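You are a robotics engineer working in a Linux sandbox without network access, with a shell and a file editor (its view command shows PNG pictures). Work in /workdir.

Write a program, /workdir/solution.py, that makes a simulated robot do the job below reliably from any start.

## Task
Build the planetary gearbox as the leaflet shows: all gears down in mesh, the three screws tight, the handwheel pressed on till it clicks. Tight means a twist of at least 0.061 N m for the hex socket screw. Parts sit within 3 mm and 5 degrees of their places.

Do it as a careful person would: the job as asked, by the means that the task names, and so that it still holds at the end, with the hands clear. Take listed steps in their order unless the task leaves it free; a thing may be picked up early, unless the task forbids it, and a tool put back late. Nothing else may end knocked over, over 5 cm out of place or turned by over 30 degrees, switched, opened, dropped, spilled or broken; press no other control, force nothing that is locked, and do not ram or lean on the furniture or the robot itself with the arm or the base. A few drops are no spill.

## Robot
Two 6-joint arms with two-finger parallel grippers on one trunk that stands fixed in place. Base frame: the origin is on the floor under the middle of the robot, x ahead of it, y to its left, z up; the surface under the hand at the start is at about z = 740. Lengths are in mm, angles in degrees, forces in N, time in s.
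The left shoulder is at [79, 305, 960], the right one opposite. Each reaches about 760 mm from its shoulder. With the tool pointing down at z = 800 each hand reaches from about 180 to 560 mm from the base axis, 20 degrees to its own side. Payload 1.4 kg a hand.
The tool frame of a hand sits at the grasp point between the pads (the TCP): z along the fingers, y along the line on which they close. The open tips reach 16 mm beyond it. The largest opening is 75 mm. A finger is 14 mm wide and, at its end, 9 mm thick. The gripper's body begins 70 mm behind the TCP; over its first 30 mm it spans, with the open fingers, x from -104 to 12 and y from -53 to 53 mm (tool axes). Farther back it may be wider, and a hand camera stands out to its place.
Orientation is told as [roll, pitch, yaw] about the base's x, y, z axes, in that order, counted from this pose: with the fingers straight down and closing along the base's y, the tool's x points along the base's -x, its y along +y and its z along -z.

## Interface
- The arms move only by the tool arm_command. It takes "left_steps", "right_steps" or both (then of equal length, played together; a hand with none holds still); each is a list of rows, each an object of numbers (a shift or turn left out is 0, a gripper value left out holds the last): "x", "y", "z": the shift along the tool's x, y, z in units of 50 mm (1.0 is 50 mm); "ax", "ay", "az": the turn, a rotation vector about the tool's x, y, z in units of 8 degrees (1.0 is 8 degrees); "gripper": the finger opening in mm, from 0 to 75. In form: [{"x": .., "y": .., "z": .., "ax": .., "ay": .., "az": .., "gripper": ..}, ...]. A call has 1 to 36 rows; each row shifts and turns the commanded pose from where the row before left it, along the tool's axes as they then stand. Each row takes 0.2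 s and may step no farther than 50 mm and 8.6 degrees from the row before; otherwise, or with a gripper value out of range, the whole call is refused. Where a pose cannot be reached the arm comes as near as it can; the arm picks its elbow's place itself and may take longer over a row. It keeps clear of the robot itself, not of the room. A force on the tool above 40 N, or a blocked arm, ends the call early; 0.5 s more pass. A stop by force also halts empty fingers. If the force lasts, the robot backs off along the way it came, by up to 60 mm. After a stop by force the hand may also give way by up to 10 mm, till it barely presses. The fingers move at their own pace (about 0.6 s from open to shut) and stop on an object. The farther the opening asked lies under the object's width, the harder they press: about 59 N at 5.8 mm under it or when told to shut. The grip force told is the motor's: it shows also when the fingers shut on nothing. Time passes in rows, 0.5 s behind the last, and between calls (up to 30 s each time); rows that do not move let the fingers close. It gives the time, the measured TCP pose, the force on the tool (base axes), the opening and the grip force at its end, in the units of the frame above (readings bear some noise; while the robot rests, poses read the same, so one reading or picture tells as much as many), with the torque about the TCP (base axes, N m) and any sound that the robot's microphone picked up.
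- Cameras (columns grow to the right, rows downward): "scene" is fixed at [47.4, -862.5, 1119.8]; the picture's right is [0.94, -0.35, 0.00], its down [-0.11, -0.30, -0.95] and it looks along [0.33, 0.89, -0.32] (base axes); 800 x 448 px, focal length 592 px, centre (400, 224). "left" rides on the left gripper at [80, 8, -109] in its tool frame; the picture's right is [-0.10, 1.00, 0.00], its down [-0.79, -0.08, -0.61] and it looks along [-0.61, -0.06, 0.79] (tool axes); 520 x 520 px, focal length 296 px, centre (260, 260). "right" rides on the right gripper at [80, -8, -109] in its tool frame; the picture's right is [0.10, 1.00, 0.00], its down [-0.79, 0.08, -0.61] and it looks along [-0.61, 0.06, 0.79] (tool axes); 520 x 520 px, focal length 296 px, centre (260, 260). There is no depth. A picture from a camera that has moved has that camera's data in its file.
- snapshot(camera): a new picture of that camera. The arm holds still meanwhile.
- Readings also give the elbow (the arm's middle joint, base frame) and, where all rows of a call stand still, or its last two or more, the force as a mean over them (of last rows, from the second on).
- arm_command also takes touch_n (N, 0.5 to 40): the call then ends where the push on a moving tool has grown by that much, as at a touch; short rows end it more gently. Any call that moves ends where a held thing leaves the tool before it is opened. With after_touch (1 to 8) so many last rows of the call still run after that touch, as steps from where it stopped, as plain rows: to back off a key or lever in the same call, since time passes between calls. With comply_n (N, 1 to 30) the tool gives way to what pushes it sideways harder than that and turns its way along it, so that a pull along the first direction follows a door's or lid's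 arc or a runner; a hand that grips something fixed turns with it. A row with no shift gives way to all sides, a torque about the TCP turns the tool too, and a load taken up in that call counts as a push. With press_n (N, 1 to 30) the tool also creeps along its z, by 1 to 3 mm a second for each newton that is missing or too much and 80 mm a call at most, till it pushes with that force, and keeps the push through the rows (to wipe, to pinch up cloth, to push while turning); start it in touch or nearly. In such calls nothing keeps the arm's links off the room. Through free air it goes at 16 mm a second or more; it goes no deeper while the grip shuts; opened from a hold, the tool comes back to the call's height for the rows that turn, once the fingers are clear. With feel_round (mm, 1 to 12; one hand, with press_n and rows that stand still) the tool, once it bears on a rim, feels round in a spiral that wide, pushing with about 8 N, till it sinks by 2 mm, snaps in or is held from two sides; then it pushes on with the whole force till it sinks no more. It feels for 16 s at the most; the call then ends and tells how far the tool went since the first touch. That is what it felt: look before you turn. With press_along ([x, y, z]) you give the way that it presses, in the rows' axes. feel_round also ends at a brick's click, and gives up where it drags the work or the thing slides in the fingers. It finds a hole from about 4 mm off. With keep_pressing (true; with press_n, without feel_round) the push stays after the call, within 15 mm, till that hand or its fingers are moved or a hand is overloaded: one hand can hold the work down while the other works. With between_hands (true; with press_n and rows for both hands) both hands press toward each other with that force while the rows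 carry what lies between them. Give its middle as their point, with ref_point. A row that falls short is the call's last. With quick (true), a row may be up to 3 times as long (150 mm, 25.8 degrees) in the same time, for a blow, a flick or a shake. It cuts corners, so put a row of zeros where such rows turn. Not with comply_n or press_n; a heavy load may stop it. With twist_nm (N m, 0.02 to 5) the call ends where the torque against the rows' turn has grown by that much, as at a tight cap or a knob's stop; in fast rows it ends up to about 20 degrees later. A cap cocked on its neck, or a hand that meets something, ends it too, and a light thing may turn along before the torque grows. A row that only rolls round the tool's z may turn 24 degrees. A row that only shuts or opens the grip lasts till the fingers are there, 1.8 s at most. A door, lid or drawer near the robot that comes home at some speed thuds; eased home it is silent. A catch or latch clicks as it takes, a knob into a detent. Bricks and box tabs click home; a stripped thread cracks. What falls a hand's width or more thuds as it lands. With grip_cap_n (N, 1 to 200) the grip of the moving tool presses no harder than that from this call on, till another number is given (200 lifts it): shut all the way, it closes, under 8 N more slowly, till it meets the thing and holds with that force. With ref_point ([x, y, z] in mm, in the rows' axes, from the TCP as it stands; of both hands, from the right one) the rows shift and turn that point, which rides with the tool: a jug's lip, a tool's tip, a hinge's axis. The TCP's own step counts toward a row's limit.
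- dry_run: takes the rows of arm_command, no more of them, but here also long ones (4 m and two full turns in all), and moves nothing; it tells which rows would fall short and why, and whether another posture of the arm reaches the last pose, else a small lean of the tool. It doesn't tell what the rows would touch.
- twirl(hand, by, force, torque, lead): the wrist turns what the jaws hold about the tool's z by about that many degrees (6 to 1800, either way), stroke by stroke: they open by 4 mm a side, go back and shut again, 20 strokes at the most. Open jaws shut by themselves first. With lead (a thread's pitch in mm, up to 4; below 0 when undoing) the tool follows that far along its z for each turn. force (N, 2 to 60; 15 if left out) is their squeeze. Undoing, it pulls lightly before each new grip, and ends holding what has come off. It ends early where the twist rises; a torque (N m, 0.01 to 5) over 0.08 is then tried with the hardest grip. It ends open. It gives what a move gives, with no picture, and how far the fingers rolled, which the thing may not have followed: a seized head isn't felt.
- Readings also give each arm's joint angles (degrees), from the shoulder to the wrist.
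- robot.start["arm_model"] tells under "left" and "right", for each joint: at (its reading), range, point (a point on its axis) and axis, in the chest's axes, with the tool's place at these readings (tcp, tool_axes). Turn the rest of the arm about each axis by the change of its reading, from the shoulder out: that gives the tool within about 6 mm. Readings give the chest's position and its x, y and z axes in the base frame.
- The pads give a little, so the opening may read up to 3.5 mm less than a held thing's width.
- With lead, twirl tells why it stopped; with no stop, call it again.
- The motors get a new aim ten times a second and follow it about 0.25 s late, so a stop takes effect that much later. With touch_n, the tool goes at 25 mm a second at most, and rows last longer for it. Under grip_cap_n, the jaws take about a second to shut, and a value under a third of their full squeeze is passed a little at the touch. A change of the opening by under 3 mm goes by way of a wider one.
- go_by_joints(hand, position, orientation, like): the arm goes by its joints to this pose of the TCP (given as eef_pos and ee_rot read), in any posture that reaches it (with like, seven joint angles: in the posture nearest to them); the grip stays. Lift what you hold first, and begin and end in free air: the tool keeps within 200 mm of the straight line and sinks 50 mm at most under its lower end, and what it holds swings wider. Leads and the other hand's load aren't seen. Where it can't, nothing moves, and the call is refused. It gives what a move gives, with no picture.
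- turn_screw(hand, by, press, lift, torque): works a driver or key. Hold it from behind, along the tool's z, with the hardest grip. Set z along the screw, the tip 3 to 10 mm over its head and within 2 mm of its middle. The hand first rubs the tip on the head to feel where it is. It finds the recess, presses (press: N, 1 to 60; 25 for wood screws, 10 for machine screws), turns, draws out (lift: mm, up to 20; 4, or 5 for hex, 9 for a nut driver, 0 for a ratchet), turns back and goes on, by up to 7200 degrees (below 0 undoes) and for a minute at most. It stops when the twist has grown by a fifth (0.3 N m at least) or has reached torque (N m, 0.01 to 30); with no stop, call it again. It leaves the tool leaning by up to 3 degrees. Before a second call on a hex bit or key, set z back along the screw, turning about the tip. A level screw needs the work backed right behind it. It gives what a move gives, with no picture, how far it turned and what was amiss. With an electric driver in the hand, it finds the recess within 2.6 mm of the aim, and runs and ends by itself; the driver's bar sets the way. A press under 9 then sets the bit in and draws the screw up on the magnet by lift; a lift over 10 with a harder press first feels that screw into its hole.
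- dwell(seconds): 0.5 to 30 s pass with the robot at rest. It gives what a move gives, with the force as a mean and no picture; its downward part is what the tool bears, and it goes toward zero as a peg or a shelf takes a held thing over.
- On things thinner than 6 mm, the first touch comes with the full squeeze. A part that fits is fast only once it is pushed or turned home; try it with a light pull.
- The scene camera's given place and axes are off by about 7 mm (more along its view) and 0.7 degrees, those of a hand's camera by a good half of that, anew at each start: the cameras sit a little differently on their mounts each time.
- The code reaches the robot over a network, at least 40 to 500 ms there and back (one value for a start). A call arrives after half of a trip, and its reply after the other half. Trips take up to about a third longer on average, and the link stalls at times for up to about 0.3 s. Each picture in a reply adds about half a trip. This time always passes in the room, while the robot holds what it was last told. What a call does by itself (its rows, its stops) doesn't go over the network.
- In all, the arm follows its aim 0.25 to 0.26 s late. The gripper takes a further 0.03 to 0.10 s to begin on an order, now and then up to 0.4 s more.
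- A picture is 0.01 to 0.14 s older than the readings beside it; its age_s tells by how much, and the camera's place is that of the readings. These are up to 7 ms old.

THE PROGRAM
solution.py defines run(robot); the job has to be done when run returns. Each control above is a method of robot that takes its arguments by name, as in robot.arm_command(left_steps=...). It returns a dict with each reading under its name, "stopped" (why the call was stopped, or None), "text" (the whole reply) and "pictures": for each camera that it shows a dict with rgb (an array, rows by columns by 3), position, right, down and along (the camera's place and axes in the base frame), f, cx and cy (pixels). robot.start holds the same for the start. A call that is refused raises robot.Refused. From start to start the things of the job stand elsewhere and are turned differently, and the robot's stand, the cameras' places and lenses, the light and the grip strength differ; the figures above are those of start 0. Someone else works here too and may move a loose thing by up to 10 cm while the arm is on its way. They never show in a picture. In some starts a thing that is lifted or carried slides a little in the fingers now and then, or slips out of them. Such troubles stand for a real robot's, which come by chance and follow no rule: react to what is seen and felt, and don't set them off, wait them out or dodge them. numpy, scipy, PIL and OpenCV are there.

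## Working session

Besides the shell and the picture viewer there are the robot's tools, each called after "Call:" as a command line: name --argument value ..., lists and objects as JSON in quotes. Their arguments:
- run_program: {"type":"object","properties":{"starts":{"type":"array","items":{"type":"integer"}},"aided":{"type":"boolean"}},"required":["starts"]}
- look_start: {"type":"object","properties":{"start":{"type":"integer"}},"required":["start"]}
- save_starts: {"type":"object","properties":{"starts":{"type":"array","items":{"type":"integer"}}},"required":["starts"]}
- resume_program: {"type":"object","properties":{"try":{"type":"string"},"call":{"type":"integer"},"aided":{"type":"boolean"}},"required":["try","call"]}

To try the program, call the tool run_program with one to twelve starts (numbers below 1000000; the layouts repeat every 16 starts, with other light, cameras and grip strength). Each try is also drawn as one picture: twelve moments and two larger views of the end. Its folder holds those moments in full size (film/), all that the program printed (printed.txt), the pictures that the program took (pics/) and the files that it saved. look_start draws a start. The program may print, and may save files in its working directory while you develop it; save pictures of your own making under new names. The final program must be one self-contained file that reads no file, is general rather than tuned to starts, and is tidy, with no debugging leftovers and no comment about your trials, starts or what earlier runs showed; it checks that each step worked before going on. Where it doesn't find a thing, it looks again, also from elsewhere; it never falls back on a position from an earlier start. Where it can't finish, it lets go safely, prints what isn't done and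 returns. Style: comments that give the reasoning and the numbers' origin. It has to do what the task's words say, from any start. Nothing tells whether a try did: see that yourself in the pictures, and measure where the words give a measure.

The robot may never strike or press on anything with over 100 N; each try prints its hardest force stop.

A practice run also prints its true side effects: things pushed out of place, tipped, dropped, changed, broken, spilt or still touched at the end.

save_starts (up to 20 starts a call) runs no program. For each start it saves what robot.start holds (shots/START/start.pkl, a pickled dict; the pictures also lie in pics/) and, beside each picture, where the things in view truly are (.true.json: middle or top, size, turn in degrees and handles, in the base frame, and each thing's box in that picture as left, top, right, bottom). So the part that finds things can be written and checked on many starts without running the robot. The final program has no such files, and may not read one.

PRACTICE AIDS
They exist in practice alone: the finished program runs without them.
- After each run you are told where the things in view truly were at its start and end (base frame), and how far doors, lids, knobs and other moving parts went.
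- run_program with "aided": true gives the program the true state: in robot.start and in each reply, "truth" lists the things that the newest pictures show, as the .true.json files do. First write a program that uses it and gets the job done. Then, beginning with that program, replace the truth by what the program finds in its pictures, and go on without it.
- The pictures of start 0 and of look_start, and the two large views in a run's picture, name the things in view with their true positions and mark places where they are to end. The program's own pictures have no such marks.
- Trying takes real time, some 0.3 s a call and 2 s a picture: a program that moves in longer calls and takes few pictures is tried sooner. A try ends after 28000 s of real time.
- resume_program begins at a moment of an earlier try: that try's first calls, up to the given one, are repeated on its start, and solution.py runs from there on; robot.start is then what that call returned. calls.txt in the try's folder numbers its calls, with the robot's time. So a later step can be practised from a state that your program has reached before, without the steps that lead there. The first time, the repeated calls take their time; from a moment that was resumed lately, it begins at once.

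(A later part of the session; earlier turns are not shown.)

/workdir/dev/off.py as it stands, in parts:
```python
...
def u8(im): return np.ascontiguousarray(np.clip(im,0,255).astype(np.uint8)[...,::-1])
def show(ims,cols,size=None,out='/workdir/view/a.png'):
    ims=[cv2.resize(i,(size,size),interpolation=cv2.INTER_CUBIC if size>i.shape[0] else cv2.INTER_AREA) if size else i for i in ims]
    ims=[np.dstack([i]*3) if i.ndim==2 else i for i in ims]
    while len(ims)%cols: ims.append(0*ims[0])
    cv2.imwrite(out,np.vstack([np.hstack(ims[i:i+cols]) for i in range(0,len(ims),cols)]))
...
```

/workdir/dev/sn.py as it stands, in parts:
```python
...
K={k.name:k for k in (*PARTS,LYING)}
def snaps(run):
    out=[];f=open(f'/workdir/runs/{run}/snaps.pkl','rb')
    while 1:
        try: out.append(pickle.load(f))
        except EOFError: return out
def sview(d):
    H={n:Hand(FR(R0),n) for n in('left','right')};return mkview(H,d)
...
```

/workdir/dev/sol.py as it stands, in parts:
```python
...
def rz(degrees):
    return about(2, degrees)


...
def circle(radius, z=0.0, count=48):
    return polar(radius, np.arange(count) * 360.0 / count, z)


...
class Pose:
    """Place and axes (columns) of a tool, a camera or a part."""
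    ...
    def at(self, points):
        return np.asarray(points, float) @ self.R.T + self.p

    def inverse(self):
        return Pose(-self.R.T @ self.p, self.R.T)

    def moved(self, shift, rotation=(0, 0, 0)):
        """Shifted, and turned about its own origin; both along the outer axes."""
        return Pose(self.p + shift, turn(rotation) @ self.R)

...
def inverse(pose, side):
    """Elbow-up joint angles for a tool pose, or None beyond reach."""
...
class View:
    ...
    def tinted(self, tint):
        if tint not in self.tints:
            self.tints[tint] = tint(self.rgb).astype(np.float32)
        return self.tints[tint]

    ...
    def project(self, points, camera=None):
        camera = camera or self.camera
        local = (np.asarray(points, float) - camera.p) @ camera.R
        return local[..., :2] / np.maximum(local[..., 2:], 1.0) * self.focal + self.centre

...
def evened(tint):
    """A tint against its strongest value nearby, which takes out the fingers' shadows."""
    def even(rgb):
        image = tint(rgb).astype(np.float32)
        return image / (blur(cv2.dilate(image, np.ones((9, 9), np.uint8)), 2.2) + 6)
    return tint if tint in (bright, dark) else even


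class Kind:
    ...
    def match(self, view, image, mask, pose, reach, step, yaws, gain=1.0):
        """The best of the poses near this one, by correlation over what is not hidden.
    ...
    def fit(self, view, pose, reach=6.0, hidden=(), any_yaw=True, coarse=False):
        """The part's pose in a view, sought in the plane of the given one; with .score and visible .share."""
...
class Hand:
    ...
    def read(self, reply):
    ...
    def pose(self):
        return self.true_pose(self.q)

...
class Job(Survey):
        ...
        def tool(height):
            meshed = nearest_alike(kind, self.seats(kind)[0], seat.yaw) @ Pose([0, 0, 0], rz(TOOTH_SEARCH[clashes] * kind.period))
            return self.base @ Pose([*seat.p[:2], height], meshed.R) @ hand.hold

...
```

```bash
cd /workdir; sed -n 300,560p src/65_work.py; cat dev/dbg.py dev/r7.py dev/build.sh
```

```text
            self.see_held(view)
            if not self.see_base(view, 6):
                hand.go(within_reach(hand, hand.pose.moved(UP * 70)), rest=2)
                if not self.find_base([view, hand.look()]):
                    raise Trouble("the base is not where it was")
            elif flat(self.base.p - before.p) < 12:
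                self.see_gears(view)
                return seat
        raise Trouble("the base does not stay in its place")

    def insert(self, hand):
        """Lower the held part onto a seat, and tell that seat."""
        kind, seat, aside = hand.thing.kind, self.approach(hand), np.zeros(3)
        rest, entry, first = HEIGHTS[kind]
        down, clashes = rest + np.clip((entry - rest) / 2, 2.5, 5), 0

        def tool(height):
            meshed = nearest_alike(kind, self.seats(kind)[0], seat.yaw) @ Pose([0, 0, 0], rz(TOOTH_SEARCH[clashes] * kind.period))
            return self.base @ Pose([*seat.p[:2], height], meshed.R) @ hand.hold

        def part():
            return self.base.inverse() @ hand.part

        def check(held):
            view = hand.look()
            if held:
                self.see_held(view)
            snap(view, "tried", kind, hand.part) if not held else 0
            self.see_base(view, 3)
            self.see_gears(view)
        # A trial run stops just short of the work: it shows how the joints trail there.
        hand.descend(tool(first + (9 if kind is SCREW else 4)))
        check(True)
        note(" @ trial", where(self, hand, seat), hand.trail)
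        hand.heard = ""
        for along, across in SEARCH:
            dither = rz(hand.pose.yaw + 180) @ [along, across, 0]
            hand.descend(tool(entry).moved(aside + dither), beyond=5, height=30 + first - entry)
            note(" @ in", where(self, hand, seat), hand.force, "aside", rz(-hand.pose.yaw - 180) @ aside, along, across)
            for _ in range(2):
                height = part().p[2]
                hand.press(max(height - rest, 0) if height < entry - 3 else 1, PUSH)
                note(" @ on", where(self, hand, seat), hand.force)
                if not rest + 1.5 < part().p[2] < min(entry - 3, height - 1):
                    break
            if entry == first and 0.5 < part().p[2] - first < 8:
                # Nothing stands that high: the part hangs lower than was thought, along the camera's line of sight.
                sight = hand.part.p - (hand.pose @ hand.mount).p
                hand.hold = hand.first_hold = hand.part.moved(sight * (first - 0.5 - part().p[2]) / sight[2]).inverse() @ hand.pose
                note(" @ lower", where(self, hand, seat))
            if part().p[2] > rest + 2 and (kind in (PLANET, RING) or part().p[2] < entry - 2):
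                # Teeth that stand on teeth, and a part that sticks in its fit, come free when it is rocked.
                swing = 120 / max(kind.radius, 20)
                hand.swivel(hand.part.p, swing * np.array([0.5, 1, 0.5, 0, -0.5, -1, -0.5, 0]), PUSH)
                hand.press(max(part().p[2] - rest, 0) if part().p[2] < entry - 2 else 1, PUSH)
                note(" @ rocked", where(self, hand, seat), hand.force)
            if kind is HANDWHEEL and part().p[2] < entry - 3 and not hand.heard:
                hand.press(2, 2.5 * PUSH)
            if hand.heard if kind is HANDWHEEL else part().p[2] < down:
                return Pose(seat.p, rz(part().yaw) if kind is not KEEPER else seat.R)
            check(kind is not SCREW)        # the dark hole would pass for the screw's tip
            note(" @ down", where(self, hand, seat), hand.force)
            clashes += kind in (PLANET, RING) and part().p[2] > 21
            miss = self.base.R @ (part().p - seat.p) * [1, 1, 0] - dither
            aside = aside - 0.5 * miss * min(1.0, 2.0 / max(flat(miss), 0.1))
        raise Trouble(f"the {kind.name} did not go down")

    def insert_lying(self, hand):
        """A screw that was taken lying goes in with the hand leaning the other way."""
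        screw = hand.thing
        screw.kind, hand.hold, hand.first_hold = SCREW, STOOD_UP.inverse() @ hand.hold, None
        try:
            return self.insert(hand)
        except Trouble:
            screw.kind, hand.hold, hand.first_hold = LYING, STOOD_UP @ hand.hold, None
            raise

    def add(self, kind):
        things = [thing for thing in self.loose if thing.kind is kind or (thing.kind, kind) == (LYING, SCREW)]
        if not things:
            raise Trouble(f"a {kind.name} was not found")
        thing = min(things, key=lambda thing: (self.failures_at(thing), flat(thing.pose.p - self.base.p)))
        hand = self.fetch(thing)
        thing.pose = self.insert_lying(hand) if thing.kind is LYING else self.insert(hand)
        self.loose.remove(thing)
        self.built.append(thing)
        self.let_go(hand)
        for _ in range(3):
            view = hand.look()
            self.see_base(view)
            self.see_gears(view)
            seen = self.sighted(view, thing, 6)
            if seen.score > 0.45 and flat(seen.p - thing.pose.p) < 4.5:
                return
            hand.rise(25)
        self.built.remove(thing)
        raise Trouble(f"the {kind.name} does not show on its seat")

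    # ------------------------------------------------------------ the screws

    def strokes(self, screw):
        """The hand, lean and yaws (clockwise) of the longest stroke round a screw."""
        room, place = self.room(screw), self.base.at([*screw.pose.p[:2], KEEPER_TOP - 8])
        options = []
        for hand, lean in product(self.hands, (0, 7, -7, 14, -14)):
            yaws = hand.outward(place) + np.arange(105, -106, -7.0)
            tools = [Pose(place) @ holding(SCREW, yaw, lean) for yaw in yaws]
            free = [min(hand.spare(tool), hand.spare(tool.moved(UP * 35))) > 4
                    and room.clearance(tool, (8, SCREW_OPENING), self.base.p[2] + KEEPER_TOP + 1) > 2 for tool in tools]
            for good, run in groupby(zip(yaws, free), lambda pair: pair[1]):
                run = [yaw for yaw, _ in run]
                if good and len(run) > 3:           # a leaning finger grips less of the head
                    worth = np.log(len(run) - 1) - (lean / 11) ** 2 - flat(place - shoulder(hand.side)) / 2000
                    options.append((worth, hand, lean, run))
        if not options:
            raise Trouble("no hand can turn a screw")
        return max(options, key=lambda option: option[0])[1:]

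    def come_to_head(self, hand, screw, hold, z, beyond=0.0):
        """Bring the fingertips to height z over a screw; tells how far off they are, by a new picture."""
        def goal():
            return Pose([*self.base.at(screw.pose.p + UP * 10)[:2], z - GRIPS[SCREW].tips]) @ hold
        hand.descend(goal(), beyond, height=26)
        view = hand.look()
        snap(view, "head", SCREW, self.base @ Pose([*screw.pose.p[:2], KEEPER_TOP - 10]))
        if not self.see_base(view, 5) and not self.find_base([view]):
            raise Trouble("the base is not where it was")
        note("  regrip" if not beyond else "  felt", rz(-hand.pose.yaw - 180) @ (hand.pose.p - goal().p), z + hand.pose.p[2] - goal().p[2] - self.base.p[2] - KEEPER_TOP, self.base.yaw, hand.force, "t", hand.reply["time_s"])
        return hand.pose.p - goal().p

    def feel_head(self, hand, screw, hold, z):
        """The height of a screw's top, felt with shut fingers near height z; pictures tell it less well."""
        hand.rise(z + TIP + 12 - hand.pose.p[2])
        hand.set_grip(0)
        for _ in range(4):
            off = self.come_to_head(hand, screw, hold, z, beyond=6)
            z += off[2] if flat(off) < 2.5 else 0
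            if flat(off) < 2.5 and off[2] > -2.5:
                hand.rise(12)
                hand.set_grip(SCREW_OPENING)
                return z
        raise Trouble("a screw's head was not felt")

    def take_head(self, hand, screw, hold, z, lowest):
        """Shut the fingers on a screw's head, with their tips at about height z."""
        for _ in range(8):
            off = self.come_to_head(hand, screw, hold, z)
            if flat(off) < 1.8 and lowest - z < off[2] < 0.7:
                hand.set_grip(SCREW_SQUEEZE)
                if hand.opening > 5:
                    return
                hand.set_grip(SCREW_OPENING)
        raise Trouble("the fingers did not get hold of a screw's head")

    def tighten(self, screw):
        """Drive a screw in with the fingers, stroke by stroke, until its head is down and it resists three times.

        The robot's own twirl lets these soft arms wander off the head, so each stroke starts from a
        fresh, checked grip. The pads slip at about twice the twist asked for, which spares the thread.
        """
        hand, lean, yaws = self.strokes(screw)
        hold, resisted = holding(SCREW, yaws[0], lean), 0
        note("== tighten", hand.name, lean, len(yaws) * 7, "t", hand.reply["time_s"])
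        self.travel(hand, Pose(self.base.at([*screw.pose.p[:2], KEEPER_TOP + 25])) @ hold, 0)
        gap = max(HEAD_GAP - screw.turned * PITCH / 360, 0)
        top = self.feel_head(hand, screw, hold, self.base.p[2] + KEEPER_TOP + HEAD_HEIGHT + gap)
        home = top - gap
        for _ in range(30 + int(2500 / (yaws[0] - yaws[-1]))):
            # The tips must stay off the keeper, or the screw would pull them onto it and seem tight.
            self.take_head(hand, screw, hold, top - HEAD_GRIP - min(top - home, 1) / 2, home - HEAD_GRIP - 1)
            free = (top - home) * 360 / PITCH - 60          # degrees that it should still turn easily
            fast = free > 60 and not resisted
            angles = np.arange(0, min(yaws[0] - yaws[-1], free if fast else 105) + 1, 7 if fast else 3)[1:]
            centre, before = self.base.at(screw.pose.p), hand.pose.yaw
            hand.swivel(centre, [0], PUSH)
            stopped = hand.swivel(centre, -angles, PUSH, twist_nm=TIGHT * (2 if fast else 1))["stopped"]
            angle = (before - hand.pose.yaw + 20) % 360 - 20
            note("   stroke", screw.turned, angle, angles[-1], "STOP" if stopped else "", hand.twist, hand.opening, hand.reply[hand.name + "_finger_force"])
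            screw.turned += angle
            top = max(top - angle * PITCH / 360, home)
            resisted = resisted + 1 if stopped and hand.opening > 5 else 0
            hand.ease()
            hand.set_grip(SCREW_OPENING)
            if resisted > 2:
                top, resisted = self.feel_head(hand, screw, hold, top), 0
                note("  head", top - home)
                if top < home + 1 and screw.turned > HEAD_GAP * 360 / PITCH:
                    screw.tight = True
                    hand.rise(30)
                    return
                top = max(top, home)
        raise Trouble("a screw did not get tight")

    # ------------------------------------------------------------ the whole

    def make_safe(self):
        """Set down what is held, and take both hands away."""
        for hand in self.hands:
            if hand.thing is not None and hand.holds():
                hand.rise(45)
                self.put_down(hand)
            elif hand.pose.p[2] < 830:
                hand.set_grip(min(hand.opening + 8, 75))
                hand.rise(45)
            hand.thing = hand.hold = None
        for hand in self.hands:
            self.park(hand)

    def persist(self, step, *arguments):
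        """Do a step; when it fails, start it over from a new look at the bench."""
        for failures in range(5):
            try:
                if failures:
                    self.make_safe()
                    self.look_again(closer=failures > 1)
                return step(*arguments)
            except Trouble as trouble:
                print(f"A step failed: {trouble}.")
                note("!! trouble", trouble)
        raise Trouble("one step failed five times")

    def build(self):
        """The leaflet's order: bearings, sun, planets, ring, keeper, screws, handwheel."""
        self.survey()
        self.persist(self.take_stock)
        for kind in PARTS:
            while len(self.placed(kind)) < kind.count:
                self.persist(self.add, kind)
            # All three screws go in before one is turned: they keep the keeper on its posts.
            for screw in self.placed(SCREW):
                if not screw.tight:
                    self.persist(self.tighten, screw)

    def withdraw(self):
        """Leave the bench with empty hands; a part for which no free place is found is set down where it hangs."""
        for _ in range(3):
            try:
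                return self.make_safe()
            except Trouble as trouble:
                print(f"Clearing the hands failed: {trouble}.")
            for hand in self.hands:
                with suppress(Trouble):
                    if hand.thing is not None and hand.holds():
                        hand.press(hand.part.p[2] - TABLE, 0)
                        self.let_go(hand)

    def undone(self):
        missing = [(kind.count - len(self.placed(kind)), kind.name) for kind in PARTS]
        slack = sum(not screw.tight for screw in self.placed(SCREW))
        return [f"{count} x {name} to put in" for count, name in missing if count] + [f"{slack} x screw to tighten"] * (slack > 0)


def run(robot):
    cv2.setNumThreads(1)            # the pictures are small; more threads only cost processor time
    job = Job(robot)
    try:
        job.build()
    except Trouble as trouble:
        print(f"Giving up: {trouble}.")
    job.withdraw()
    print("Not done: " + ", ".join(job.undone()) if job.undone() else "The gearbox is built.")

# ---- development only
import pickle, time
np.set_printoptions(suppress=True, linewidth=200, precision=2)
_log = open("log.txt", "a")
def note(*a):
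    def f(x):
        return f"{x:.2f}" if isinstance(x, (float, np.floating)) else " ".join(map(f, x)) if isinstance(x, (tuple, list)) else "[" + " ".join(f"{v:.1f}" for v in x.ravel()) + "]" if isinstance(x, np.ndarray) else str(x)
    print(*map(f, a), file=_log, flush=True)
def keep(name, obj):
    pickle.dump(obj, open(name + ".pkl", "wb"))
def freeze(job):
    """Picklable state of a job."""
    return dict(base=(job.base.p, job.base.R), hands=[dict(name=h.name, offsets=h.offsets, mount=(h.mount.p, h.mount.R),
        fingers=h.fingers and h.fingers[1], sightings=[(q, s.p, s.R) for q, s in h.sightings]) for h in job.hands])
def frozen_view(v):
    return dict(hand=v.hand.name, jpg=cv2.imencode('.jpg',np.clip(np.rint(v.rgb),0,255).astype(np.uint8)[...,::-1],[cv2.IMWRITE_JPEG_QUALITY,97,cv2.IMWRITE_JPEG_SAMPLING_FACTOR,cv2.IMWRITE_JPEG_SAMPLING_FACTOR_444])[1], q=v.q, opening=v.opening, focal=v.focal, centre=v.centre)

_snaps = []
def snap(view, tag, kind=None, pose=None):
    d = frozen_view(view); d.update(offsets=view.hand.offsets, mount=(view.hand.mount.p, view.hand.mount.R), tag=tag,
        kind=kind and kind.name, pose=pose and (pose.p, pose.R))
    _snaps.append(0)
    note("   #", len(_snaps) - 1, tag)
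    with open("snaps.pkl" if __name__ != "sol" else "/dev/null", "ab") as f:
        pickle.dump(d, f)
def thaw_job(robot, path):
    S = pickle.load(open(path, "rb"))
    job = Job(robot)
    for h, d in zip(job.hands, S["state"]["hands"]):
        h.offsets, h.mount = d["offsets"], Pose(*d["mount"])
    job.base, job.board = Pose(*S["state"]["base"]), Pose(*S["board"])
    job.bench = Bench.__new__(Bench); job.bench.__dict__.update(S["bench"])
    K = {k.name: k for k in PARTS}
    job.loose = [Thing(K[n], Pose(p, R)) for n, p, R in S["loose"]]
    job.built = [Thing(K[n], Pose(p, R)) for n, p, R in S.get("built", [])]
    return job
def freeze_job(job, name):
    keep(name, dict(state=freeze(job), loose=[(t.kind.name, t.pose.p, t.pose.R) for t in job.loose], built=[(t.kind.name, t.pose.p, t.pose.R) for t in job.built],
        board=(job.board.p, job.board.R), bench=job.bench.__dict__))

def torques(h):
    q = h.q; P = forward(q, h.side); Q = forward(q + 0.01 * np.eye(6), h.side)
    J = np.column_stack([(Q.p - P.p) / 1000 / np.radians(0.01), [turn_vector(R @ P.R.T) / 0.01 for R in Q.R]])
    return J @ np.concatenate([h.force, h.reply[h.name + "_moment"]])
class Counted:
    def __init__(s, robot, n): s.r, s.n = robot, n
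    def __getattr__(s, k):
        f = getattr(s.r, k)
        if k in ("start", "Refused"): return f
        def g(**a):
            s.n += 1
            return f(**a)
        return g

def where(job, hand, seat):
    p = job.base.inverse() @ hand.part
    return np.array([*(rz(job.base.yaw - hand.pose.yaw - 180) @ (p.p - seat.p))[:2], p.p[2], wrap(p.yaw - seat.yaw), *p.R[:2, 2] * 57.3])
_run = run
def run(robot):
    import traceback, resource
    try:
        _run(robot)
    except Exception:
        note(traceback.format_exc()); print("CRASH", traceback.format_exc()[-300:])
    note("maxrss MB", resource.getrusage(resource.RUSAGE_SELF).ru_maxrss / 1024, "cpu", time.process_time())
#!/bin/bash
# build.sh [extra files...]  -> solution.py ; dev/sol.py is the importable library
cd /workdir; cat src/*.py > dev/sol.py; cat src/*.py "$@" > solution.py; python3 -m pyflakes solution.py 2>/dev/null; python3 -c "import ast;ast.parse(open('solution.py').read())"
cat dev/dbg.py | sed 's/open("log.txt", "a")/__import__("sys").stdout/' >> dev/sol.py
```

```bash
cd /workdir; cat dev/t50.py; cat dev/t49.py; cat dev/sn.py; cat dev/seg.sh; ls; ls runs | tail -20; grep -E "^(==|!!)" runs/027_start122/log.txt | cut -c1-150
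```

```text
from sn import *
import sol
sol.note=lambda *a:0
run=sys.argv[1];D=snaps(run);ims=[]
st=pickle.load(open(f'/workdir/runs/{run}/survey.pkl','rb'))['state'];b0=Pose(*st['base'])
for i in map(int,sys.argv[2:]):
    d=D[i];v=sview(d);k=K[d['kind']];pose=Pose(*d['pose'])
    pl,sc=spot_base(v,b0.p,60,True)
    b=fit_base(v,Pose(pl,b0.R),k.solids(pose,1),12,find_yaw=False)
    b=fit_base(v,b,k.solids(pose,1),3)
    loc=b.inverse()@pose;post=min((polar(30,a) for a in POST_ANGLES),key=lambda p:flat(p-loc.p))
    print(i,b.p,b.yaw,b.posts_seen,'rel',rz(b.yaw-v.tool.yaw-180)@(loc.p-post))
    c=v.project(pose.at([0,0,0]));S,w=800,170
    M=np.array([[-S/w,0,S/2+c[0]*S/w],[0,-S/w,S/2+c[1]*S/w]]);im=cv2.warpAffine(u8(255*(np.clip(v.rgb,0,255)/255)**0.6),M,(S,S),flags=cv2.INTER_CUBIC)
    def dots(P,col):
        for x,y in v.project(P)@M[:,:2].T+M[:,2]: cv2.circle(im,(int(round(x)),int(round(y))),1,col,-1)
    for a in POST_ANGLES:
        p=polar(30,a)
        dots(b.at(p+circle(11,17.7,32)),(0,0,255));dots(b.at(p+circle(11,10.7,32)),(0,255,255));dots(b.at(p+circle(3.4,28,16)),(255,0,255))
    dots(b.at(circle(4,48.7,16)),(255,255,0));dots(b.at(circle(65.1,10,120)),(255,255,0));dots(pose.at(circle(7,14,24)),(0,255,0));dots(pose.at(circle(19.6,2.5,18)),(0,255,0));dots(pose.at(circle(19.6,11.5,18)),(0,255,0))
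    ims.append(im)
show(ims,2)
from sn import *
import sol,re
sol.note=lambda *a:0
def depth(v,k,pose,tilts=(0,)):
    sight=pose.at([0,0,k.middle])-v.camera.p;sight/=-sight[2]
    image,mask=v.tinted(evened(k.tint)),v.free.astype(np.float32)
    p0=k.fit(v,pose,1.5,(),False);out=[]
    for t in tilts:
        S=[];Z=np.arange(-6,6.1,2)
        for z in Z:
            q=p0.moved(sight*z);q=q.moved(q.at([0,0,k.middle])-q.moved([0,0,0],v.tool.R[:,1]*t).at([0,0,k.middle]),v.tool.R[:,1]*t)
            S.append(k.match(v,image,mask,q,1.5,k.fine,[0.0],p0.gain).score)
        i=int(np.clip(np.argmax(S),1,len(S)-2));a,b,c=S[i-1:i+2]
        out.append((max(S),Z[i]+2*np.clip(0.5*(a-c)/min(a-2*b+c,-1e-9),-1,1),t))
    return max(out)
if __name__=='__main__':
    run=sys.argv[1];D=snaps(run);txt=open(f'/workdir/runs/{run}/log.txt').read()
    for seg in txt.split('\n== ')[1:]:
        if not any(seg.startswith(n) for n in sys.argv[2:]): continue
        idx=[int(i) for i in re.findall(r'# (\d+) held',seg)]
        H=re.findall(r'@ (?:on|rocked) \[\S+ \S+ (\S+)',seg);o=[]
        for i in idx[:4]+idx[4:][-1:]:
            d=D[i];v=sview(d);k=K[d['kind']];pose=Pose(*d['pose']);s,z,t=depth(v,k,pose,(-6,-3,0,3,6))
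            zt=(v.tool.inverse()@pose).p[2]
            o.append(f'#{i} {zt:.1f}{z:+.1f} t{t} {s:.2f}')
        print(' '.join(seg.split('\n')[0].split()[i] for i in (0,-9,-8,-7) ) if 0 else re.sub(r'\[.*\]','',seg.split('\n')[0])[:26],'|',' | '.join(o),'end',H[-1:] ,'FAIL' if '!!' in seg else '',flush=True)
from off import *
K={k.name:k for k in (*PARTS,LYING)}
def snaps(run):
    out=[];f=open(f'/workdir/runs/{run}/snaps.pkl','rb')
    while 1:
        try: out.append(pickle.load(f))
        except EOFError: return out
def sview(d):
    H={n:Hand(FR(R0),n) for n in('left','right')};return mkview(H,d)
def crop(d,w=130,S=300,draw=True,at=None):
    v=sview(d);pose=Pose(*d['pose']) if d['pose'] else None;k=K.get(d['kind'])
    c=v.project(at if at is not None else pose.at([0,0,k.height/2]) if pose else v.tool.at([0,0,30]))
    M=np.array([[-S/w,0,S/2+c[0]*S/w],[0,-S/w,S/2+c[1]*S/w]]);im=cv2.warpAffine(u8(v.rgb),M,(S,S),flags=cv2.INTER_CUBIC)
    if pose and draw:
        for b,t,O,_,_ in k.layers:
            for o in O:
                p=v.project(pose.at(np.column_stack([o,0*o[:,0]+t])))@M[:,:2].T+M[:,2]
                for x,y in p[::max(1,len(p)//20) if len(p)<60 else 1]: cv2.circle(im,(int(round(x)),int(round(y))),0,(0,255,0),2 if len(p)<60 else 1)
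    return im
if __name__=='__main__':
    D=snaps(sys.argv[1]);w=int(sys.argv[2]);S=int(sys.argv[3]);ims=[]
    idx=[i for a in sys.argv[5:] for i in (range(int(a.split('-')[0]),int(a.split('-')[-1])+1))]
    for i in idx:
        if i>=len(D): continue
        im=crop(D[i],w,S);cv2.putText(im,f"{i} {D[i]['tag']}",(3,14),0,.5,(0,255,255),1);ims.append(im)
    show(ims,int(sys.argv[4]))
#!/bin/bash
# seg.sh RUN 'start regex' [n lines]
awk -v p="$2" '!f && $0 ~ "^== " && index($0,p){f=1;print;next} f && /^(==|!!)/{print;exit} f' /workdir/runs/$1/log.txt | grep -vE "^ +mesh|^   gear|^ base|^ keeper" | awk '/^   #/{printf "#%s ",$2;next}{print}' | sed 's/ aside/ as/; s/-0\.0\b/0/g; s/\b0\.0\b/0/g' | cut -c1-125 | head -${3:-60}
dev
pics
runs
shots
solution.py
src
src_023
start0
view
021_start62
022_start59
022_start65
022_start68
022_start71
023_start80
023_start81
023_start83
023_start87
024_start80
024_start81
025_start103
025_start105
025_start98
025_start99
026_start40
027_start114
027_start118
027_start121
027_start122
== bearing [434.1 -180.9 752.0] direct right 0 0.00 0.00 0.00 0.00 t 104.50
== bearing [478.1 -155.8 752.0] direct right 0 0.18 0.02 0.20 0.18 t 170.40
== bearing [431.0 -255.5 752.0] direct right 0 1.79 0.08 1.87 0.90 t 209.10
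== sun gear [319.4 -309.7 740.0] direct right 0 0.07 1.78 1.85 0.07 t 267.70
== planet [464.0 42.1 740.0] direct left 0 0.07 0.00 0.07 0.07 t 311.70
== planet [477.6 146.2 740.0] direct left 0 0.00 0.00 0.15 0.00 t 384.00
== planet [445.7 280.8 740.0] direct left 7 0.00 0.58 0.58 0.00 t 421.70
!! trouble the planet did not go down
== planet [429.3 239.2 740.0] direct left 0 0.00 0.48 0.49 0.00 t 631.40
!! trouble the planet did not go down
== planet [431.9 240.8 740.0] direct left 0 0.00 0.23 0.24 0.00 t 863.90
!! trouble the planet is not where it was
== planet [487.7 239.1 740.0] direct left 0 0.00 0.23 0.23 0.00 t 960.70
!! trouble the planet did not go down
== planet [430.5 225.0 740.0] direct left 0 0.00 0.23 0.23 0.00 t 1195.00
== ring gear [344.6 151.4 740.0] direct left 0 0.00 0.04 0.11 0.00 t 1344.40
== keeper [350.0 -167.8 740.0] direct right 0 0.00 0.47 0.47 0.00 t 1414.40
== screw [452.3 -92.3 740.0] direct right 0 0.00 0.36 0.37 0.00 t 1474.50
== screw [333.1 -243.2 740.0] direct right 0 0.00 0.36 0.36 0.00 t 1514.50
== screw [389.1 -315.2 740.0] relay right 42 3.29 0.36 inf 6.11 t 1553.90
== lying screw [389.2 -314.5 740.0] relay right 45 1.16 1.57 inf 4.40 t 1563.20
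!! trouble a place is out of reach
== screw [338.1 -250.7 740.0] direct right 0 0.00 0.37 0.38 0.00 t 1667.90
== tighten right 0 217 t 1728.50
== tighten right 7 217 t 2004.00
== tighten left 0 217 t 1667.90
== handwheel [577.4 -233.9 740.0] direct right 0 0.53 0.14 0.68 0.31 t 2515.90
```

```bash
cd /workdir; dev/seg.sh 027_start122 't 421.70' 75; diff <(sed -n '/^class Kind/,/^def gear/p' src_023/30_parts.py) <(sed -n '/^class Kind/,/^def gear/p' src/30_parts.py) | head -60
```

```text
== planet [445.7 280.8 740.0] direct left 7 0.00 0.58 0.58 0.00 t 421.70
 refind planet [-0.8 1.5 0] 0.59 0.95 1.00
#39  touch [0.2 0.7 -2.9] [0 0 0.4] [-0.5 -0.1 3.9]
 refind planet [0.2 0.3 0] -0.14 0.91 1.00
#40  at grasp [0 -0.5 -1.5]
 shut 37.60 57.20 [0.1 0.7 1.2]
#41  held [0.6 0.2 17.0] [-0.1 0.9 0] 0.38 0.88 0.93 37.60
#42  held [0.6 0.2 17.0] [0.1 0 0] -0.30 0.87 0.92 37.60
#43  held [0.4 0.1 17.0] [0.2 -0.1 0] -1.54 0.77 0.93 37.60
 @ trial [1.1 0 31.8 -1.7 0.3 0.1] [0.4 0.7 0.3 -0.3 0 0]
 @ in [-0.1 -0.4 24.7 0 -0.1 0.1] [-0.9 0.6 8.0] as [0 0 0] 0 0
 @ on [-0.8 0.2 24.6 0 -0.2 -0.1] [-0.8 0.2 9.8]
 @ rocked [-1.6 0.3 24.0 -0.3 -0.2 -0.3] [1.0 -1.8 11.0]
#44  held [0.8 0.3 17.0] [-0.4 0.3 0] 0.74 0.81 0.93 37.60
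 @ down [-2.1 -0.4 24.9 0.6 -0.2 -0.2] [1.0 -1.8 11.0]
 @ in [0.6 0.2 25.5 0.5 -0.1 -0.1] [-1.2 1.5 8.7] as [1.0 0.2 0] 0 0
 @ on [0.1 0.7 25.3 0.5 -0.2 -0.2] [-0.7 0.6 10.2]
 @ rocked [0.3 1.2 25.0 0.2 -0.2 0] [0.3 -0.3 11.1]
#45  held [0.9 0.5 17.0] [-0.1 0.1 0] -0.29 0.81 0.93 37.60
 @ down [0.2 0.9 25.0 -0.2 -0.2 0] [0.3 -0.3 11.1]
 @ in [0.2 -0.2 25.6 4.7 0.2 -0.2] [-1.0 1.6 8.6] as [0.8 -0.3 0] -0.70 0
 @ on [-0.8 0.2 25.3 4.7 0.2 -0.4] [0 -0.1 9.8]
 @ rocked [-1.3 0.3 25.2 4.2 0.3 -0.6] [-0.2 -0.4 11.9]
#46  held [0.6 0.2 17.0] [0.4 -0.3 0] 0.24 0.82 0.93 37.60
 @ down [-0.5 0.9 25.7 4.4 0.3 -0.6] [-0.2 -0.4 11.9]
 @ in [1.5 -0.6 25.9 -5.6 -0.4 0] [-0.1 1.1 9.1] as [0.7 -0.6 0] 0.70 0
 @ on [0.1 -0.4 25.5 -5.7 -0.4 -0.2] [-1.6 1.2 9.4]
 @ rocked [0.4 0 25.5 -5.9 -0.7 -0.2] [-1.2 1.0 10.4]
#47  held [0.9 0.1 17.0] [-0.3 -0.2 0] -0.42 0.80 0.93 37.60
 @ down [-0.3 -0.5 25.0 -6.3 -0.8 -0.1] [-1.2 1.0 10.4]
 @ in [1.1 -0.1 29.6 7.6 0.4 -0.3] [0 0.8 10.8] as [1.0 -0.6 0] 0 0.70
 @ on [1.0 0.5 29.4 7.5 0.2 -0.4] [-1.3 1.5 10.6]
 @ rocked [0.2 1.1 29.3 7.3 0.2 -0.6] [-0.3 0.4 10.8]
#48  held [5.1 0.7 16.5] [-4.2 0.7 0.1] 0.55 0.82 0.93 37.60
  SLID 5.27
 @ down [0.7 1.2 24.3 7.9 0.3 -0.7] [-0.3 0.4 10.8]
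 @ in [0.5 -0.9 24.4 -8.0 0.1 0] [-0.7 1.0 8.9] as [0.9 -0.6 0] 0 -0.70
 @ on [-0.8 -1.0 24.1 -8.1 0.2 -0.2] [0.6 -0.2 9.7]
 @ rocked [-1.7 -1.1 24.0 -8.5 0.1 -0.4] [0.9 -1.2 11.2]
#49  held [0.3 0 22.4] [1.1 -0.1 0] 0.14 0.82 0.95 37.60
  SLID 3.96
 @ down [-1.5 -0.6 25.0 -8.3 0 -0.4] [0.9 -1.2 11.2]
 @ in [-1.1 -1.1 25.1 2.5 0.1 -0.2] [-1.8 0.2 9.7] as [1.5 -1.0 0] -1.40 0
 @ on [-1.7 -1.0 24.6 2.4 0.1 -0.3] [0.1 0.6 9.5]
 @ rocked [-3.1 -1.5 24.2 2.2 0.2 -0.6] [-0.5 -0.1 10.7]
#50  held [1.2 0.3 20.9] [0 0.2 0] 0.38 0.84 0.94 37.60
  SLID 3.96
 @ down [-3.2 -1.4 24.5 2.7 0.2 -0.6] [-0.5 -0.1 10.7]
 @ in [2.1 1.2 25.2 -0.7 -0.1 -0.3] [-1.1 0.9 9.0] as [2.2 -0.1 0] 1.40 0
 @ on [1.7 1.6 24.8 -0.7 -0.2 -0.4] [-0.2 0.9 11.8]
 @ rocked [1.4 2.1 24.6 -0.9 -0.4 -0.4] [-1.2 0.6 10.8]
#51  held [1.4 0.2 20.9] [-0.3 0 0] -0.17 0.84 0.94 37.60
  SLID 4.23
 @ down [1.1 1.3 24.3 -1.1 -0.3 -0.4] [-1.2 0.6 10.8]
!! trouble the planet did not go down
88c88
<         image, mask = view.tinted(self.tint), view.free_of(hidden).astype(np.float32)
---
>         image, mask = view.tinted(evened(self.tint)), view.free_of(hidden).astype(np.float32)
```

```bash
cd /workdir/dev; cat off.py; cat > t51.py <<'E'
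from sn import *
import sol
sol.note=lambda *a:0
run=sys.argv[1];D=snaps(run);ims=[]
for i in map(int,sys.argv[2:]):
    d=D[i];v=sview(d);k=K[d['kind']];pose=Pose(*d['pose'])
    c=v.project(pose.at([0,0,7]));S,w=420,140
    M=np.array([[-S/w,0,S/2+c[0]*S/w],[0,-S/w,S/2+c[1]*S/w]])
    def W(im): return cv2.warpAffine(u8(im),M,(S,S),flags=cv2.INTER_CUBIC)
    a=W(255*(np.clip(v.rgb,0,255)/255)**0.6)
    t=v.tinted(k.tint);b=W(np.dstack([t/t.max()*255]*3));e=v.tinted(evened(k.tint));c_=W(np.dstack([e*255]*3))
    for im in (a,b,c_):
        for P in (circle(7,14,24),circle(19.6,2.5,18),circle(19.6,11.5,18)):
            for x,y in v.project(pose.at(P))@M[:,:2].T+M[:,2]: cv2.circle(im,(int(round(x)),int(round(y))),1,(255,0,0),-1)
    ims+=[a,b,c_]
    print(i,(v.tool.inverse()@pose).p)
show(ims,3)
E
python3 t51.py 027_start122 41 43 45
```

```text
from sol import *
import glob,sys
class FR:
    def __init__(s,r): s.start=r
R0=pickle.load(open('/workdir/shots/0/start.pkl','rb'))
def thaw(state):
    H={}
    for d in state['hands']:
        h=Hand(FR(R0),d['name']);h.offsets=d['offsets'];h.mount=Pose(*d['mount']);H[h.name]=h;h.sightings=[(q,Pose(p,R)) for q,p,R in d["sightings"]];h._f=d["fingers"]
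    return H
def mkview(H,d):
    v=View.__new__(View);v.hand=H[d['hand']];v.rgb=(d['rgb'] if 'rgb' in d else cv2.imdecode(d['jpg'],1)[...,::-1]).astype(np.float32);v.q=d['q'];v.opening=d['opening'];v.focal=d['focal'];v.centre=d['centre'];v.size=np.array([520,520]);v.tints={};v.sighted={}
    if 'offsets' in d: v.hand.offsets=d['offsets'];v.hand.mount=Pose(*d['mount'])
    v.update();return v
def load(path):
    S,H,V=_load(path)
    for h in H.values():
        own=[v for v in V if v.hand is h];h.fingers=own[0],h._f
        h.gains=wood_gains(own[:4])
        for v in own: v.balance(h.gains)
    return S,H,V
def _load(path):
    S=pickle.load(open(path,'rb'));H=thaw(S['state']);return S,H,[mkview(H,d) for d in S['views']]
def u8(im): return np.ascontiguousarray(np.clip(im,0,255).astype(np.uint8)[...,::-1])
def show(ims,cols,size=None,out='/workdir/view/a.png'):
    ims=[cv2.resize(i,(size,size),interpolation=cv2.INTER_CUBIC if size>i.shape[0] else cv2.INTER_AREA) if size else i for i in ims]
    ims=[np.dstack([i]*3) if i.ndim==2 else i for i in ims]
    while len(ims)%cols: ims.append(0*ims[0])
    cv2.imwrite(out,np.vstack([np.hstack(ims[i:i+cols]) for i in range(0,len(ims),cols)]))
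def top(im): return np.ascontiguousarray(im.transpose(1,0,2)[::-1,::-1] if im.ndim==3 else im.T[::-1,::-1])
import json
def truth(s):
    T={}
    for f in glob.glob(f'/workdir/shots/{s%16}/pics/*.true.json'):
        d=json.load(open(f));d=d if isinstance(d,list) else d['things']
        for t in d: T[tuple(t['centre'])]=t
    return list(T.values())
def mkjob(path):
    S,H,V=load(path);j=Job(FR(R0));j.hands=[H['right'],H['left']];j.views=V;j.base=Pose(*S['state']['base']);return j

def stocked(run):
    j=mkjob(f'/workdir/runs/{run}/survey.pkl');j.refine();j.bench=Bench(j.views);j.take_stock()
    j.area=cv2.convexHull(np.float32([t.pose.p[:2] for t in j.loose]+[j.base.p[:2]]));return j
41 [ 0.64  0.16 17.02]
43 [ 0.41  0.08 17.04]
45 [ 0.95  0.47 16.98]
```

View /workdir/view/a.png

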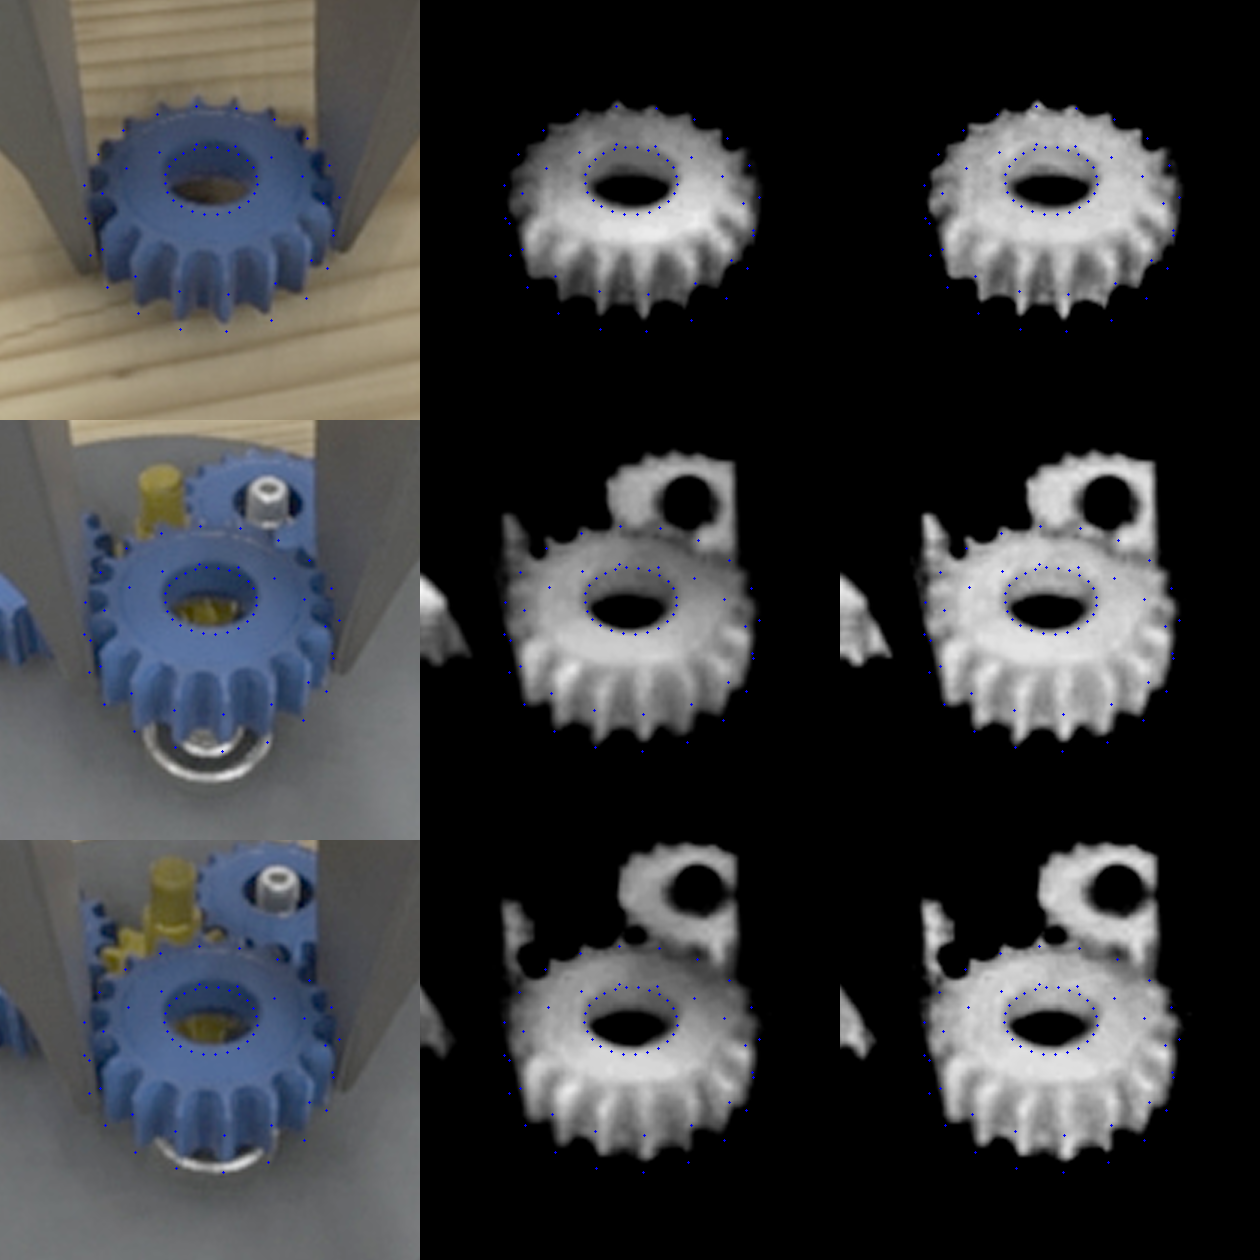

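```bash
cd /workdir/dev; cat > t52.py <<'E'
from sn import *
import sol,re
from multiprocessing import Pool
sol.note=lambda *a:0
ev=sol.evened
def job(run):
    cv2.setNumThreads(1)
    D=snaps(run);txt=open(f'/workdir/runs/{run}/log.txt').read();out=[]
    for seg in txt.split('\n== ')[1:]:
        if not seg.startswith(sys.argv[1]): continue
        idx=[int(i) for i in re.findall(r'# (\d+) held',seg)]
        H=re.findall(r'@ (?:on|rocked) \[\S+ \S+ (\S+)',seg);o=[]
        for i in idx[:2]:
            if i>=len(D): continue
            d=D[i];v=sview(d);k=K[d['kind']];pose=Pose(*d['pose'])
            r=[]
            for e in (ev,lambda t:t):
                sol.evened=e
                p=k.fit(v,pose,2,(),False)
                sight=p.at([0,0,k.middle])-v.camera.p;sight/=-sight[2]
                image,mask=v.tinted(e(k.tint)),v.free.astype(np.float32);Z=np.arange(-4,8.1,2)
                S=[k.match(v,image,mask,p.moved(sight*z),1.5,k.fine,[0.0],p.gain).score for z in Z]
                j=int(np.clip(np.argmax(S),1,len(S)-2));a,b,c=S[j-1:j+2]
                r.append(f"{(rz(-v.tool.yaw-180)@(p.p-pose.p))[0]:+.1f} {p.score:.2f} g{p.gain:.1f} d{Z[j]+2*np.clip(0.5*(a-c)/min(a-2*b+c,-1e-9),-1,1):+.1f}")
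            o.append(f"#{i} "+' / '.join(r))
        w=seg.split('\n')[0].split(']')[1].split()
        out.append(f"{run[:3]}/{run[9:]} {w[1][0]}{w[2]:>3} "+' | '.join(o)+f" n{len(re.findall('@ in',seg))} {H[:1]}{H[-1:]}".replace("'",''))
    return '\n'.join(out)
with Pool(2,maxtasksperchild=1) as P:
    for r in P.imap(job,sys.argv[2:]): print(r,flush=True)
E
ls /workdir/runs/02[3-7]*/snaps.pkl; python3 t52.py planet 025_start98 025_start99 025_start103 025_start105 027_start114 027_start118 027_start121 027_start122
```

```text
/workdir/runs/023_start81/snaps.pkl
/workdir/runs/023_start87/snaps.pkl
/workdir/runs/025_start105/snaps.pkl
/workdir/runs/027_start114/snaps.pkl
/workdir/runs/027_start118/snaps.pkl
/workdir/runs/027_start121/snaps.pkl
/workdir/runs/027_start122/snaps.pklmultiprocessing.pool.RemoteTraceback: 
"""
Traceback (most recent call last):
  File "/workdir/dev/t52.py", line 8, in job
    D=snaps(run);txt=open(f'/workdir/runs/{run}/log.txt').read();out=[]
  File "/workdir/dev/sn.py", line 4, in snaps
    out=[];f=open(f'/workdir/runs/{run}/snaps.pkl','rb')
             ~~~~^^^^^^^^^^^^^^^^^^^^^^^^^^^^^^^^^^^^^^^
FileNotFoundError: [Errno 2] No such file or directory: '/workdir/runs/025_start98/snaps.pkl'
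"""

The above exception was the direct cause of the following exception:

Traceback (most recent call last):
  File "/workdir/dev/t52.py", line 30, in <module>
    for r in P.imap(job,sys.argv[2:]): print(r,flush=True)
             ~~~~~~^^^^^^^^^^^^^^^^^^
FileNotFoundError: [Errno 2] No such file or directory: '/workdir/runs/025_start98/snaps.pkl'
```

```bash
cd /workdir/dev; python3 t52.py planet 023_start81 023_start87 025_start105 027_start114 027_start118 027_start121 027_start122; for r in 023_start80 023_start83 025_start98 025_start99 025_start103; do echo $r; awk '/^== /{p=($2=="planet")} p&&/^==/{printf "\n%s %s %s: ",$6,$7,$8} p&&/@ (on|rocked)/{printf "%s ",$5}' ../runs/$r/log.txt; echo; done
```

```text
027/114 l 14 #28 +0.0 0.87 g1.4 d+6.7 / -0.4 0.85 g1.2 d+7.3 | #29 -0.0 0.85 g1.1 d+0.8 / -0.5 0.79 g1.0 d-4.0 n0 [][]
027/114 r  0 #32 -0.0 0.93 g0.6 d-0.9 / -0.3 0.90 g0.5 d-1.0 | #33 -0.0 0.90 g0.8 d-0.8 / -0.2 0.88 g0.7 d-1.2 n2 [15.9][10.9]
027/114 l  0 #39 -0.0 0.92 g0.6 d+2.9 / -0.2 0.88 g0.5 d+2.8 | #40 -0.0 0.90 g0.6 d-0.7 / -0.3 0.85 g0.5 d-0.7 n0 [][]
027/114 r  0 #43 -0.0 0.93 g0.7 d-1.0 / -0.3 0.89 g0.5 d-1.7 | #44 -0.0 0.91 g0.7 d-1.4 / -0.2 0.87 g0.6 d-1.5 n1 [9.1][9.1]
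027/114 l  7 #49 +0.0 0.87 g1.0 d+5.8 / -0.5 0.80 g0.8 d+4.3 | #50 -0.0 0.84 g0.8 d-1.3 / -0.9 0.76 g0.7 d-4.0 n0 [][]
027/114 r  0 #53 -0.0 0.93 g0.7 d-0.9 / -0.3 0.89 g0.5 d-1.1 | #54 -0.0 0.90 g0.7 d-0.6 / -0.2 0.87 g0.6 d-0.4 n1 [9.5][9.5]
027/118 r  0 #25 -0.0 0.92 g0.5 d+1.3 / -0.2 0.86 g0.4 d+1.7 | #26 -0.0 0.89 g0.6 d-1.8 / -0.1 0.86 g0.5 d-2.0 n1 [11.8][11.8]
027/118 l  0 #31 -0.0 0.91 g0.7 d+3.2 / -0.2 0.85 g0.5 d+3.8 | #32 +0.0 0.86 g0.9 d+1.9 / -0.3 0.73 g0.8 d-0.6 n8 [24.6][25.3]
027/118 l  0 #45 -0.0 0.93 g0.6 d+1.5 / -0.1 0.91 g0.4 d+1.8 | #46 -0.0 0.85 g0.5 d+4.4 / -0.2 0.74 g0.3 d+4.8 n8 [22.4][20.3]
027/118 l  0 #59 -0.0 0.93 g0.6 d+1.7 / -0.1 0.91 g0.4 d+1.8 | #60 -0.0 0.89 g0.8 d+0.6 / -0.3 0.80 g0.7 d+0.2 n7 [24.4][12.8]
027/118 l 14 #71 +0.0 0.84 g1.3 d+6.7 / -0.3 0.80 g1.1 d+7.1 | #72 -0.0 0.82 g0.9 d+4.1 / -0.4 0.78 g0.8 d+1.6 n2 [16.2][10.8]
027/121 l 14 #34 -0.0 0.87 g1.3 d+5.7 / -0.6 0.85 g1.1 d+5.5 | #35 +0.0 0.86 g1.1 d+4.4 / -0.4 0.81 g1.0 d+2.0 n0 [][]
027/121 r  0 #38 -0.0 0.93 g0.3 d+4.2 / +0.0 0.87 g0.3 d+5.2 | #39 +0.0 0.90 g0.5 d+0.4 / -0.1 0.84 g0.4 d+0.5 n8 [23.4][24.7]
027/121 r  0 #52 -0.0 0.93 g0.6 d+0.8 / -0.2 0.88 g0.4 d+1.0 | #53 -0.0 0.89 g0.4 d+1.8 / -0.0 0.83 g0.3 d+2.3 n1 [16.5][9.9]
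027/121 l  0 #58 -0.0 0.92 g0.8 d+2.2 / -0.2 0.91 g0.6 d+2.1 | #59 -0.0 0.91 g0.4 d-0.7 / -0.2 0.83 g0.3 d-0.1 n0 [][]
027/121 r  0 #62 -0.0 0.93 g0.5 d-0.0 / -0.2 0.84 g0.3 d+0.1 | #63 +0.0 0.90 g0.7 d-0.9 / -0.2 0.85 g0.6 d-2.0 n8 [23.6][23.7]
027/121 r  0 #76 -0.0 0.93 g0.6 d+1.0 / -0.2 0.89 g0.4 d+1.1 | #77 -0.0 0.87 g0.8 d-0.5 / -0.1 0.79 g0.7 d-1.2 n1 [10.9][10.9]
027/121 l 14 #82 +0.0 0.86 g1.4 d+6.4 / -0.6 0.82 g1.2 d+6.8 | #83 -0.0 0.85 g1.4 d+2.3 / -1.1 0.79 g1.1 d-1.3 n0 [][]
027/121 r  0 #86 -0.0 0.92 g0.5 d-0.4 / -0.3 0.84 g0.4 d-1.3 | #87 -0.0 0.87 g0.8 d-4.0 / -0.4 0.86 g0.7 d-4.0 n3 [22.7][12.7]
027/122 l  0 #27 -0.0 0.90 g0.7 d+3.5 / -0.3 0.86 g0.5 d+4.2 | #28 -0.0 0.90 g0.8 d+0.1 / -0.2 0.87 g0.7 d+0.1 n3 [17.4][11.9]
027/122 l  0 #35 -0.0 0.91 g0.7 d+2.3 / -0.3 0.87 g0.6 d+2.0 | #36 -0.0 0.89 g0.8 d+1.3 / -0.2 0.84 g0.7 d+1.3 n1 [10.9][10.9]
027/122 l  7 #41 +0.0 0.88 g0.9 d+4.7 / -0.3 0.84 g0.7 d+4.2 | #42 +0.0 0.87 g1.4 d+4.8 / -0.1 0.81 g1.4 d+5.3 n8 [24.6][24.6]
027/122 l  0 #55 -0.0 0.92 g0.6 d+1.2 / -0.2 0.85 g0.4 d+1.3 | #56 +0.0 0.89 g1.3 d+2.4 / -0.2 0.83 g1.2 d+2.9 n8 [24.4][24.9]
027/122 l  0  n0 [][]
027/122 l  0 #70 +0.0 0.92 g0.5 d+1.1 / -0.2 0.88 g0.4 d+1.5 | #71 +0.2 0.80 g0.4 d+4.7 / -0.1 0.78 g0.3 d+6.2 n8 [23.8][25.4]
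027/122 l  0 #84 -0.0 0.92 g0.6 d+1.7 / -0.2 0.88 g0.4 d+1.3 | #85 +0.0 0.88 g1.3 d+2.5 / -0.2 0.82 g1.3 d+3.1 n7 [24.2][12.4]
023_start80

direct right 0: 17.2 17.1 11.3 
direct left 0: 
direct left 0: 9.8 
direct left 7: 24.6 24.5 25.2 25.0 25.0 24.8 25.4 25.4 25.3 25.1 25.2 25.1 25.0 25.0 25.2 25.2 
direct left 7: 24.2 24.2 12.0 
023_start83

direct left 0: 16.7 16.2 18.3 11.4 
direct left 0: 10.3 
relay left 21: 
direct right 0: 16.1 9.7 
025_start98

relay left 14: 
direct right 0: 16.3 9.9 
relay left 0: 
direct right 0: 22.7 9.4 
relay left 7: 
direct right 0: 16.3 10.2 
025_start99

direct left 0: 17.1 17.2 11.3 
direct left 0: 10.1 
relay left 21: 
direct right 0: 17.1 16.8 18.8 18.5 11.7 
025_start103

direct left -7: 24.3 13.7 
direct left 0: 9.9 
direct left 0: 25.2 25.0 26.5 26.4 26.4 26.5 26.5 22.8 25.9 26.0 26.2 16.7 25.8 25.6 26.3 26.2 
direct left 0: 20.5 14.1 
```

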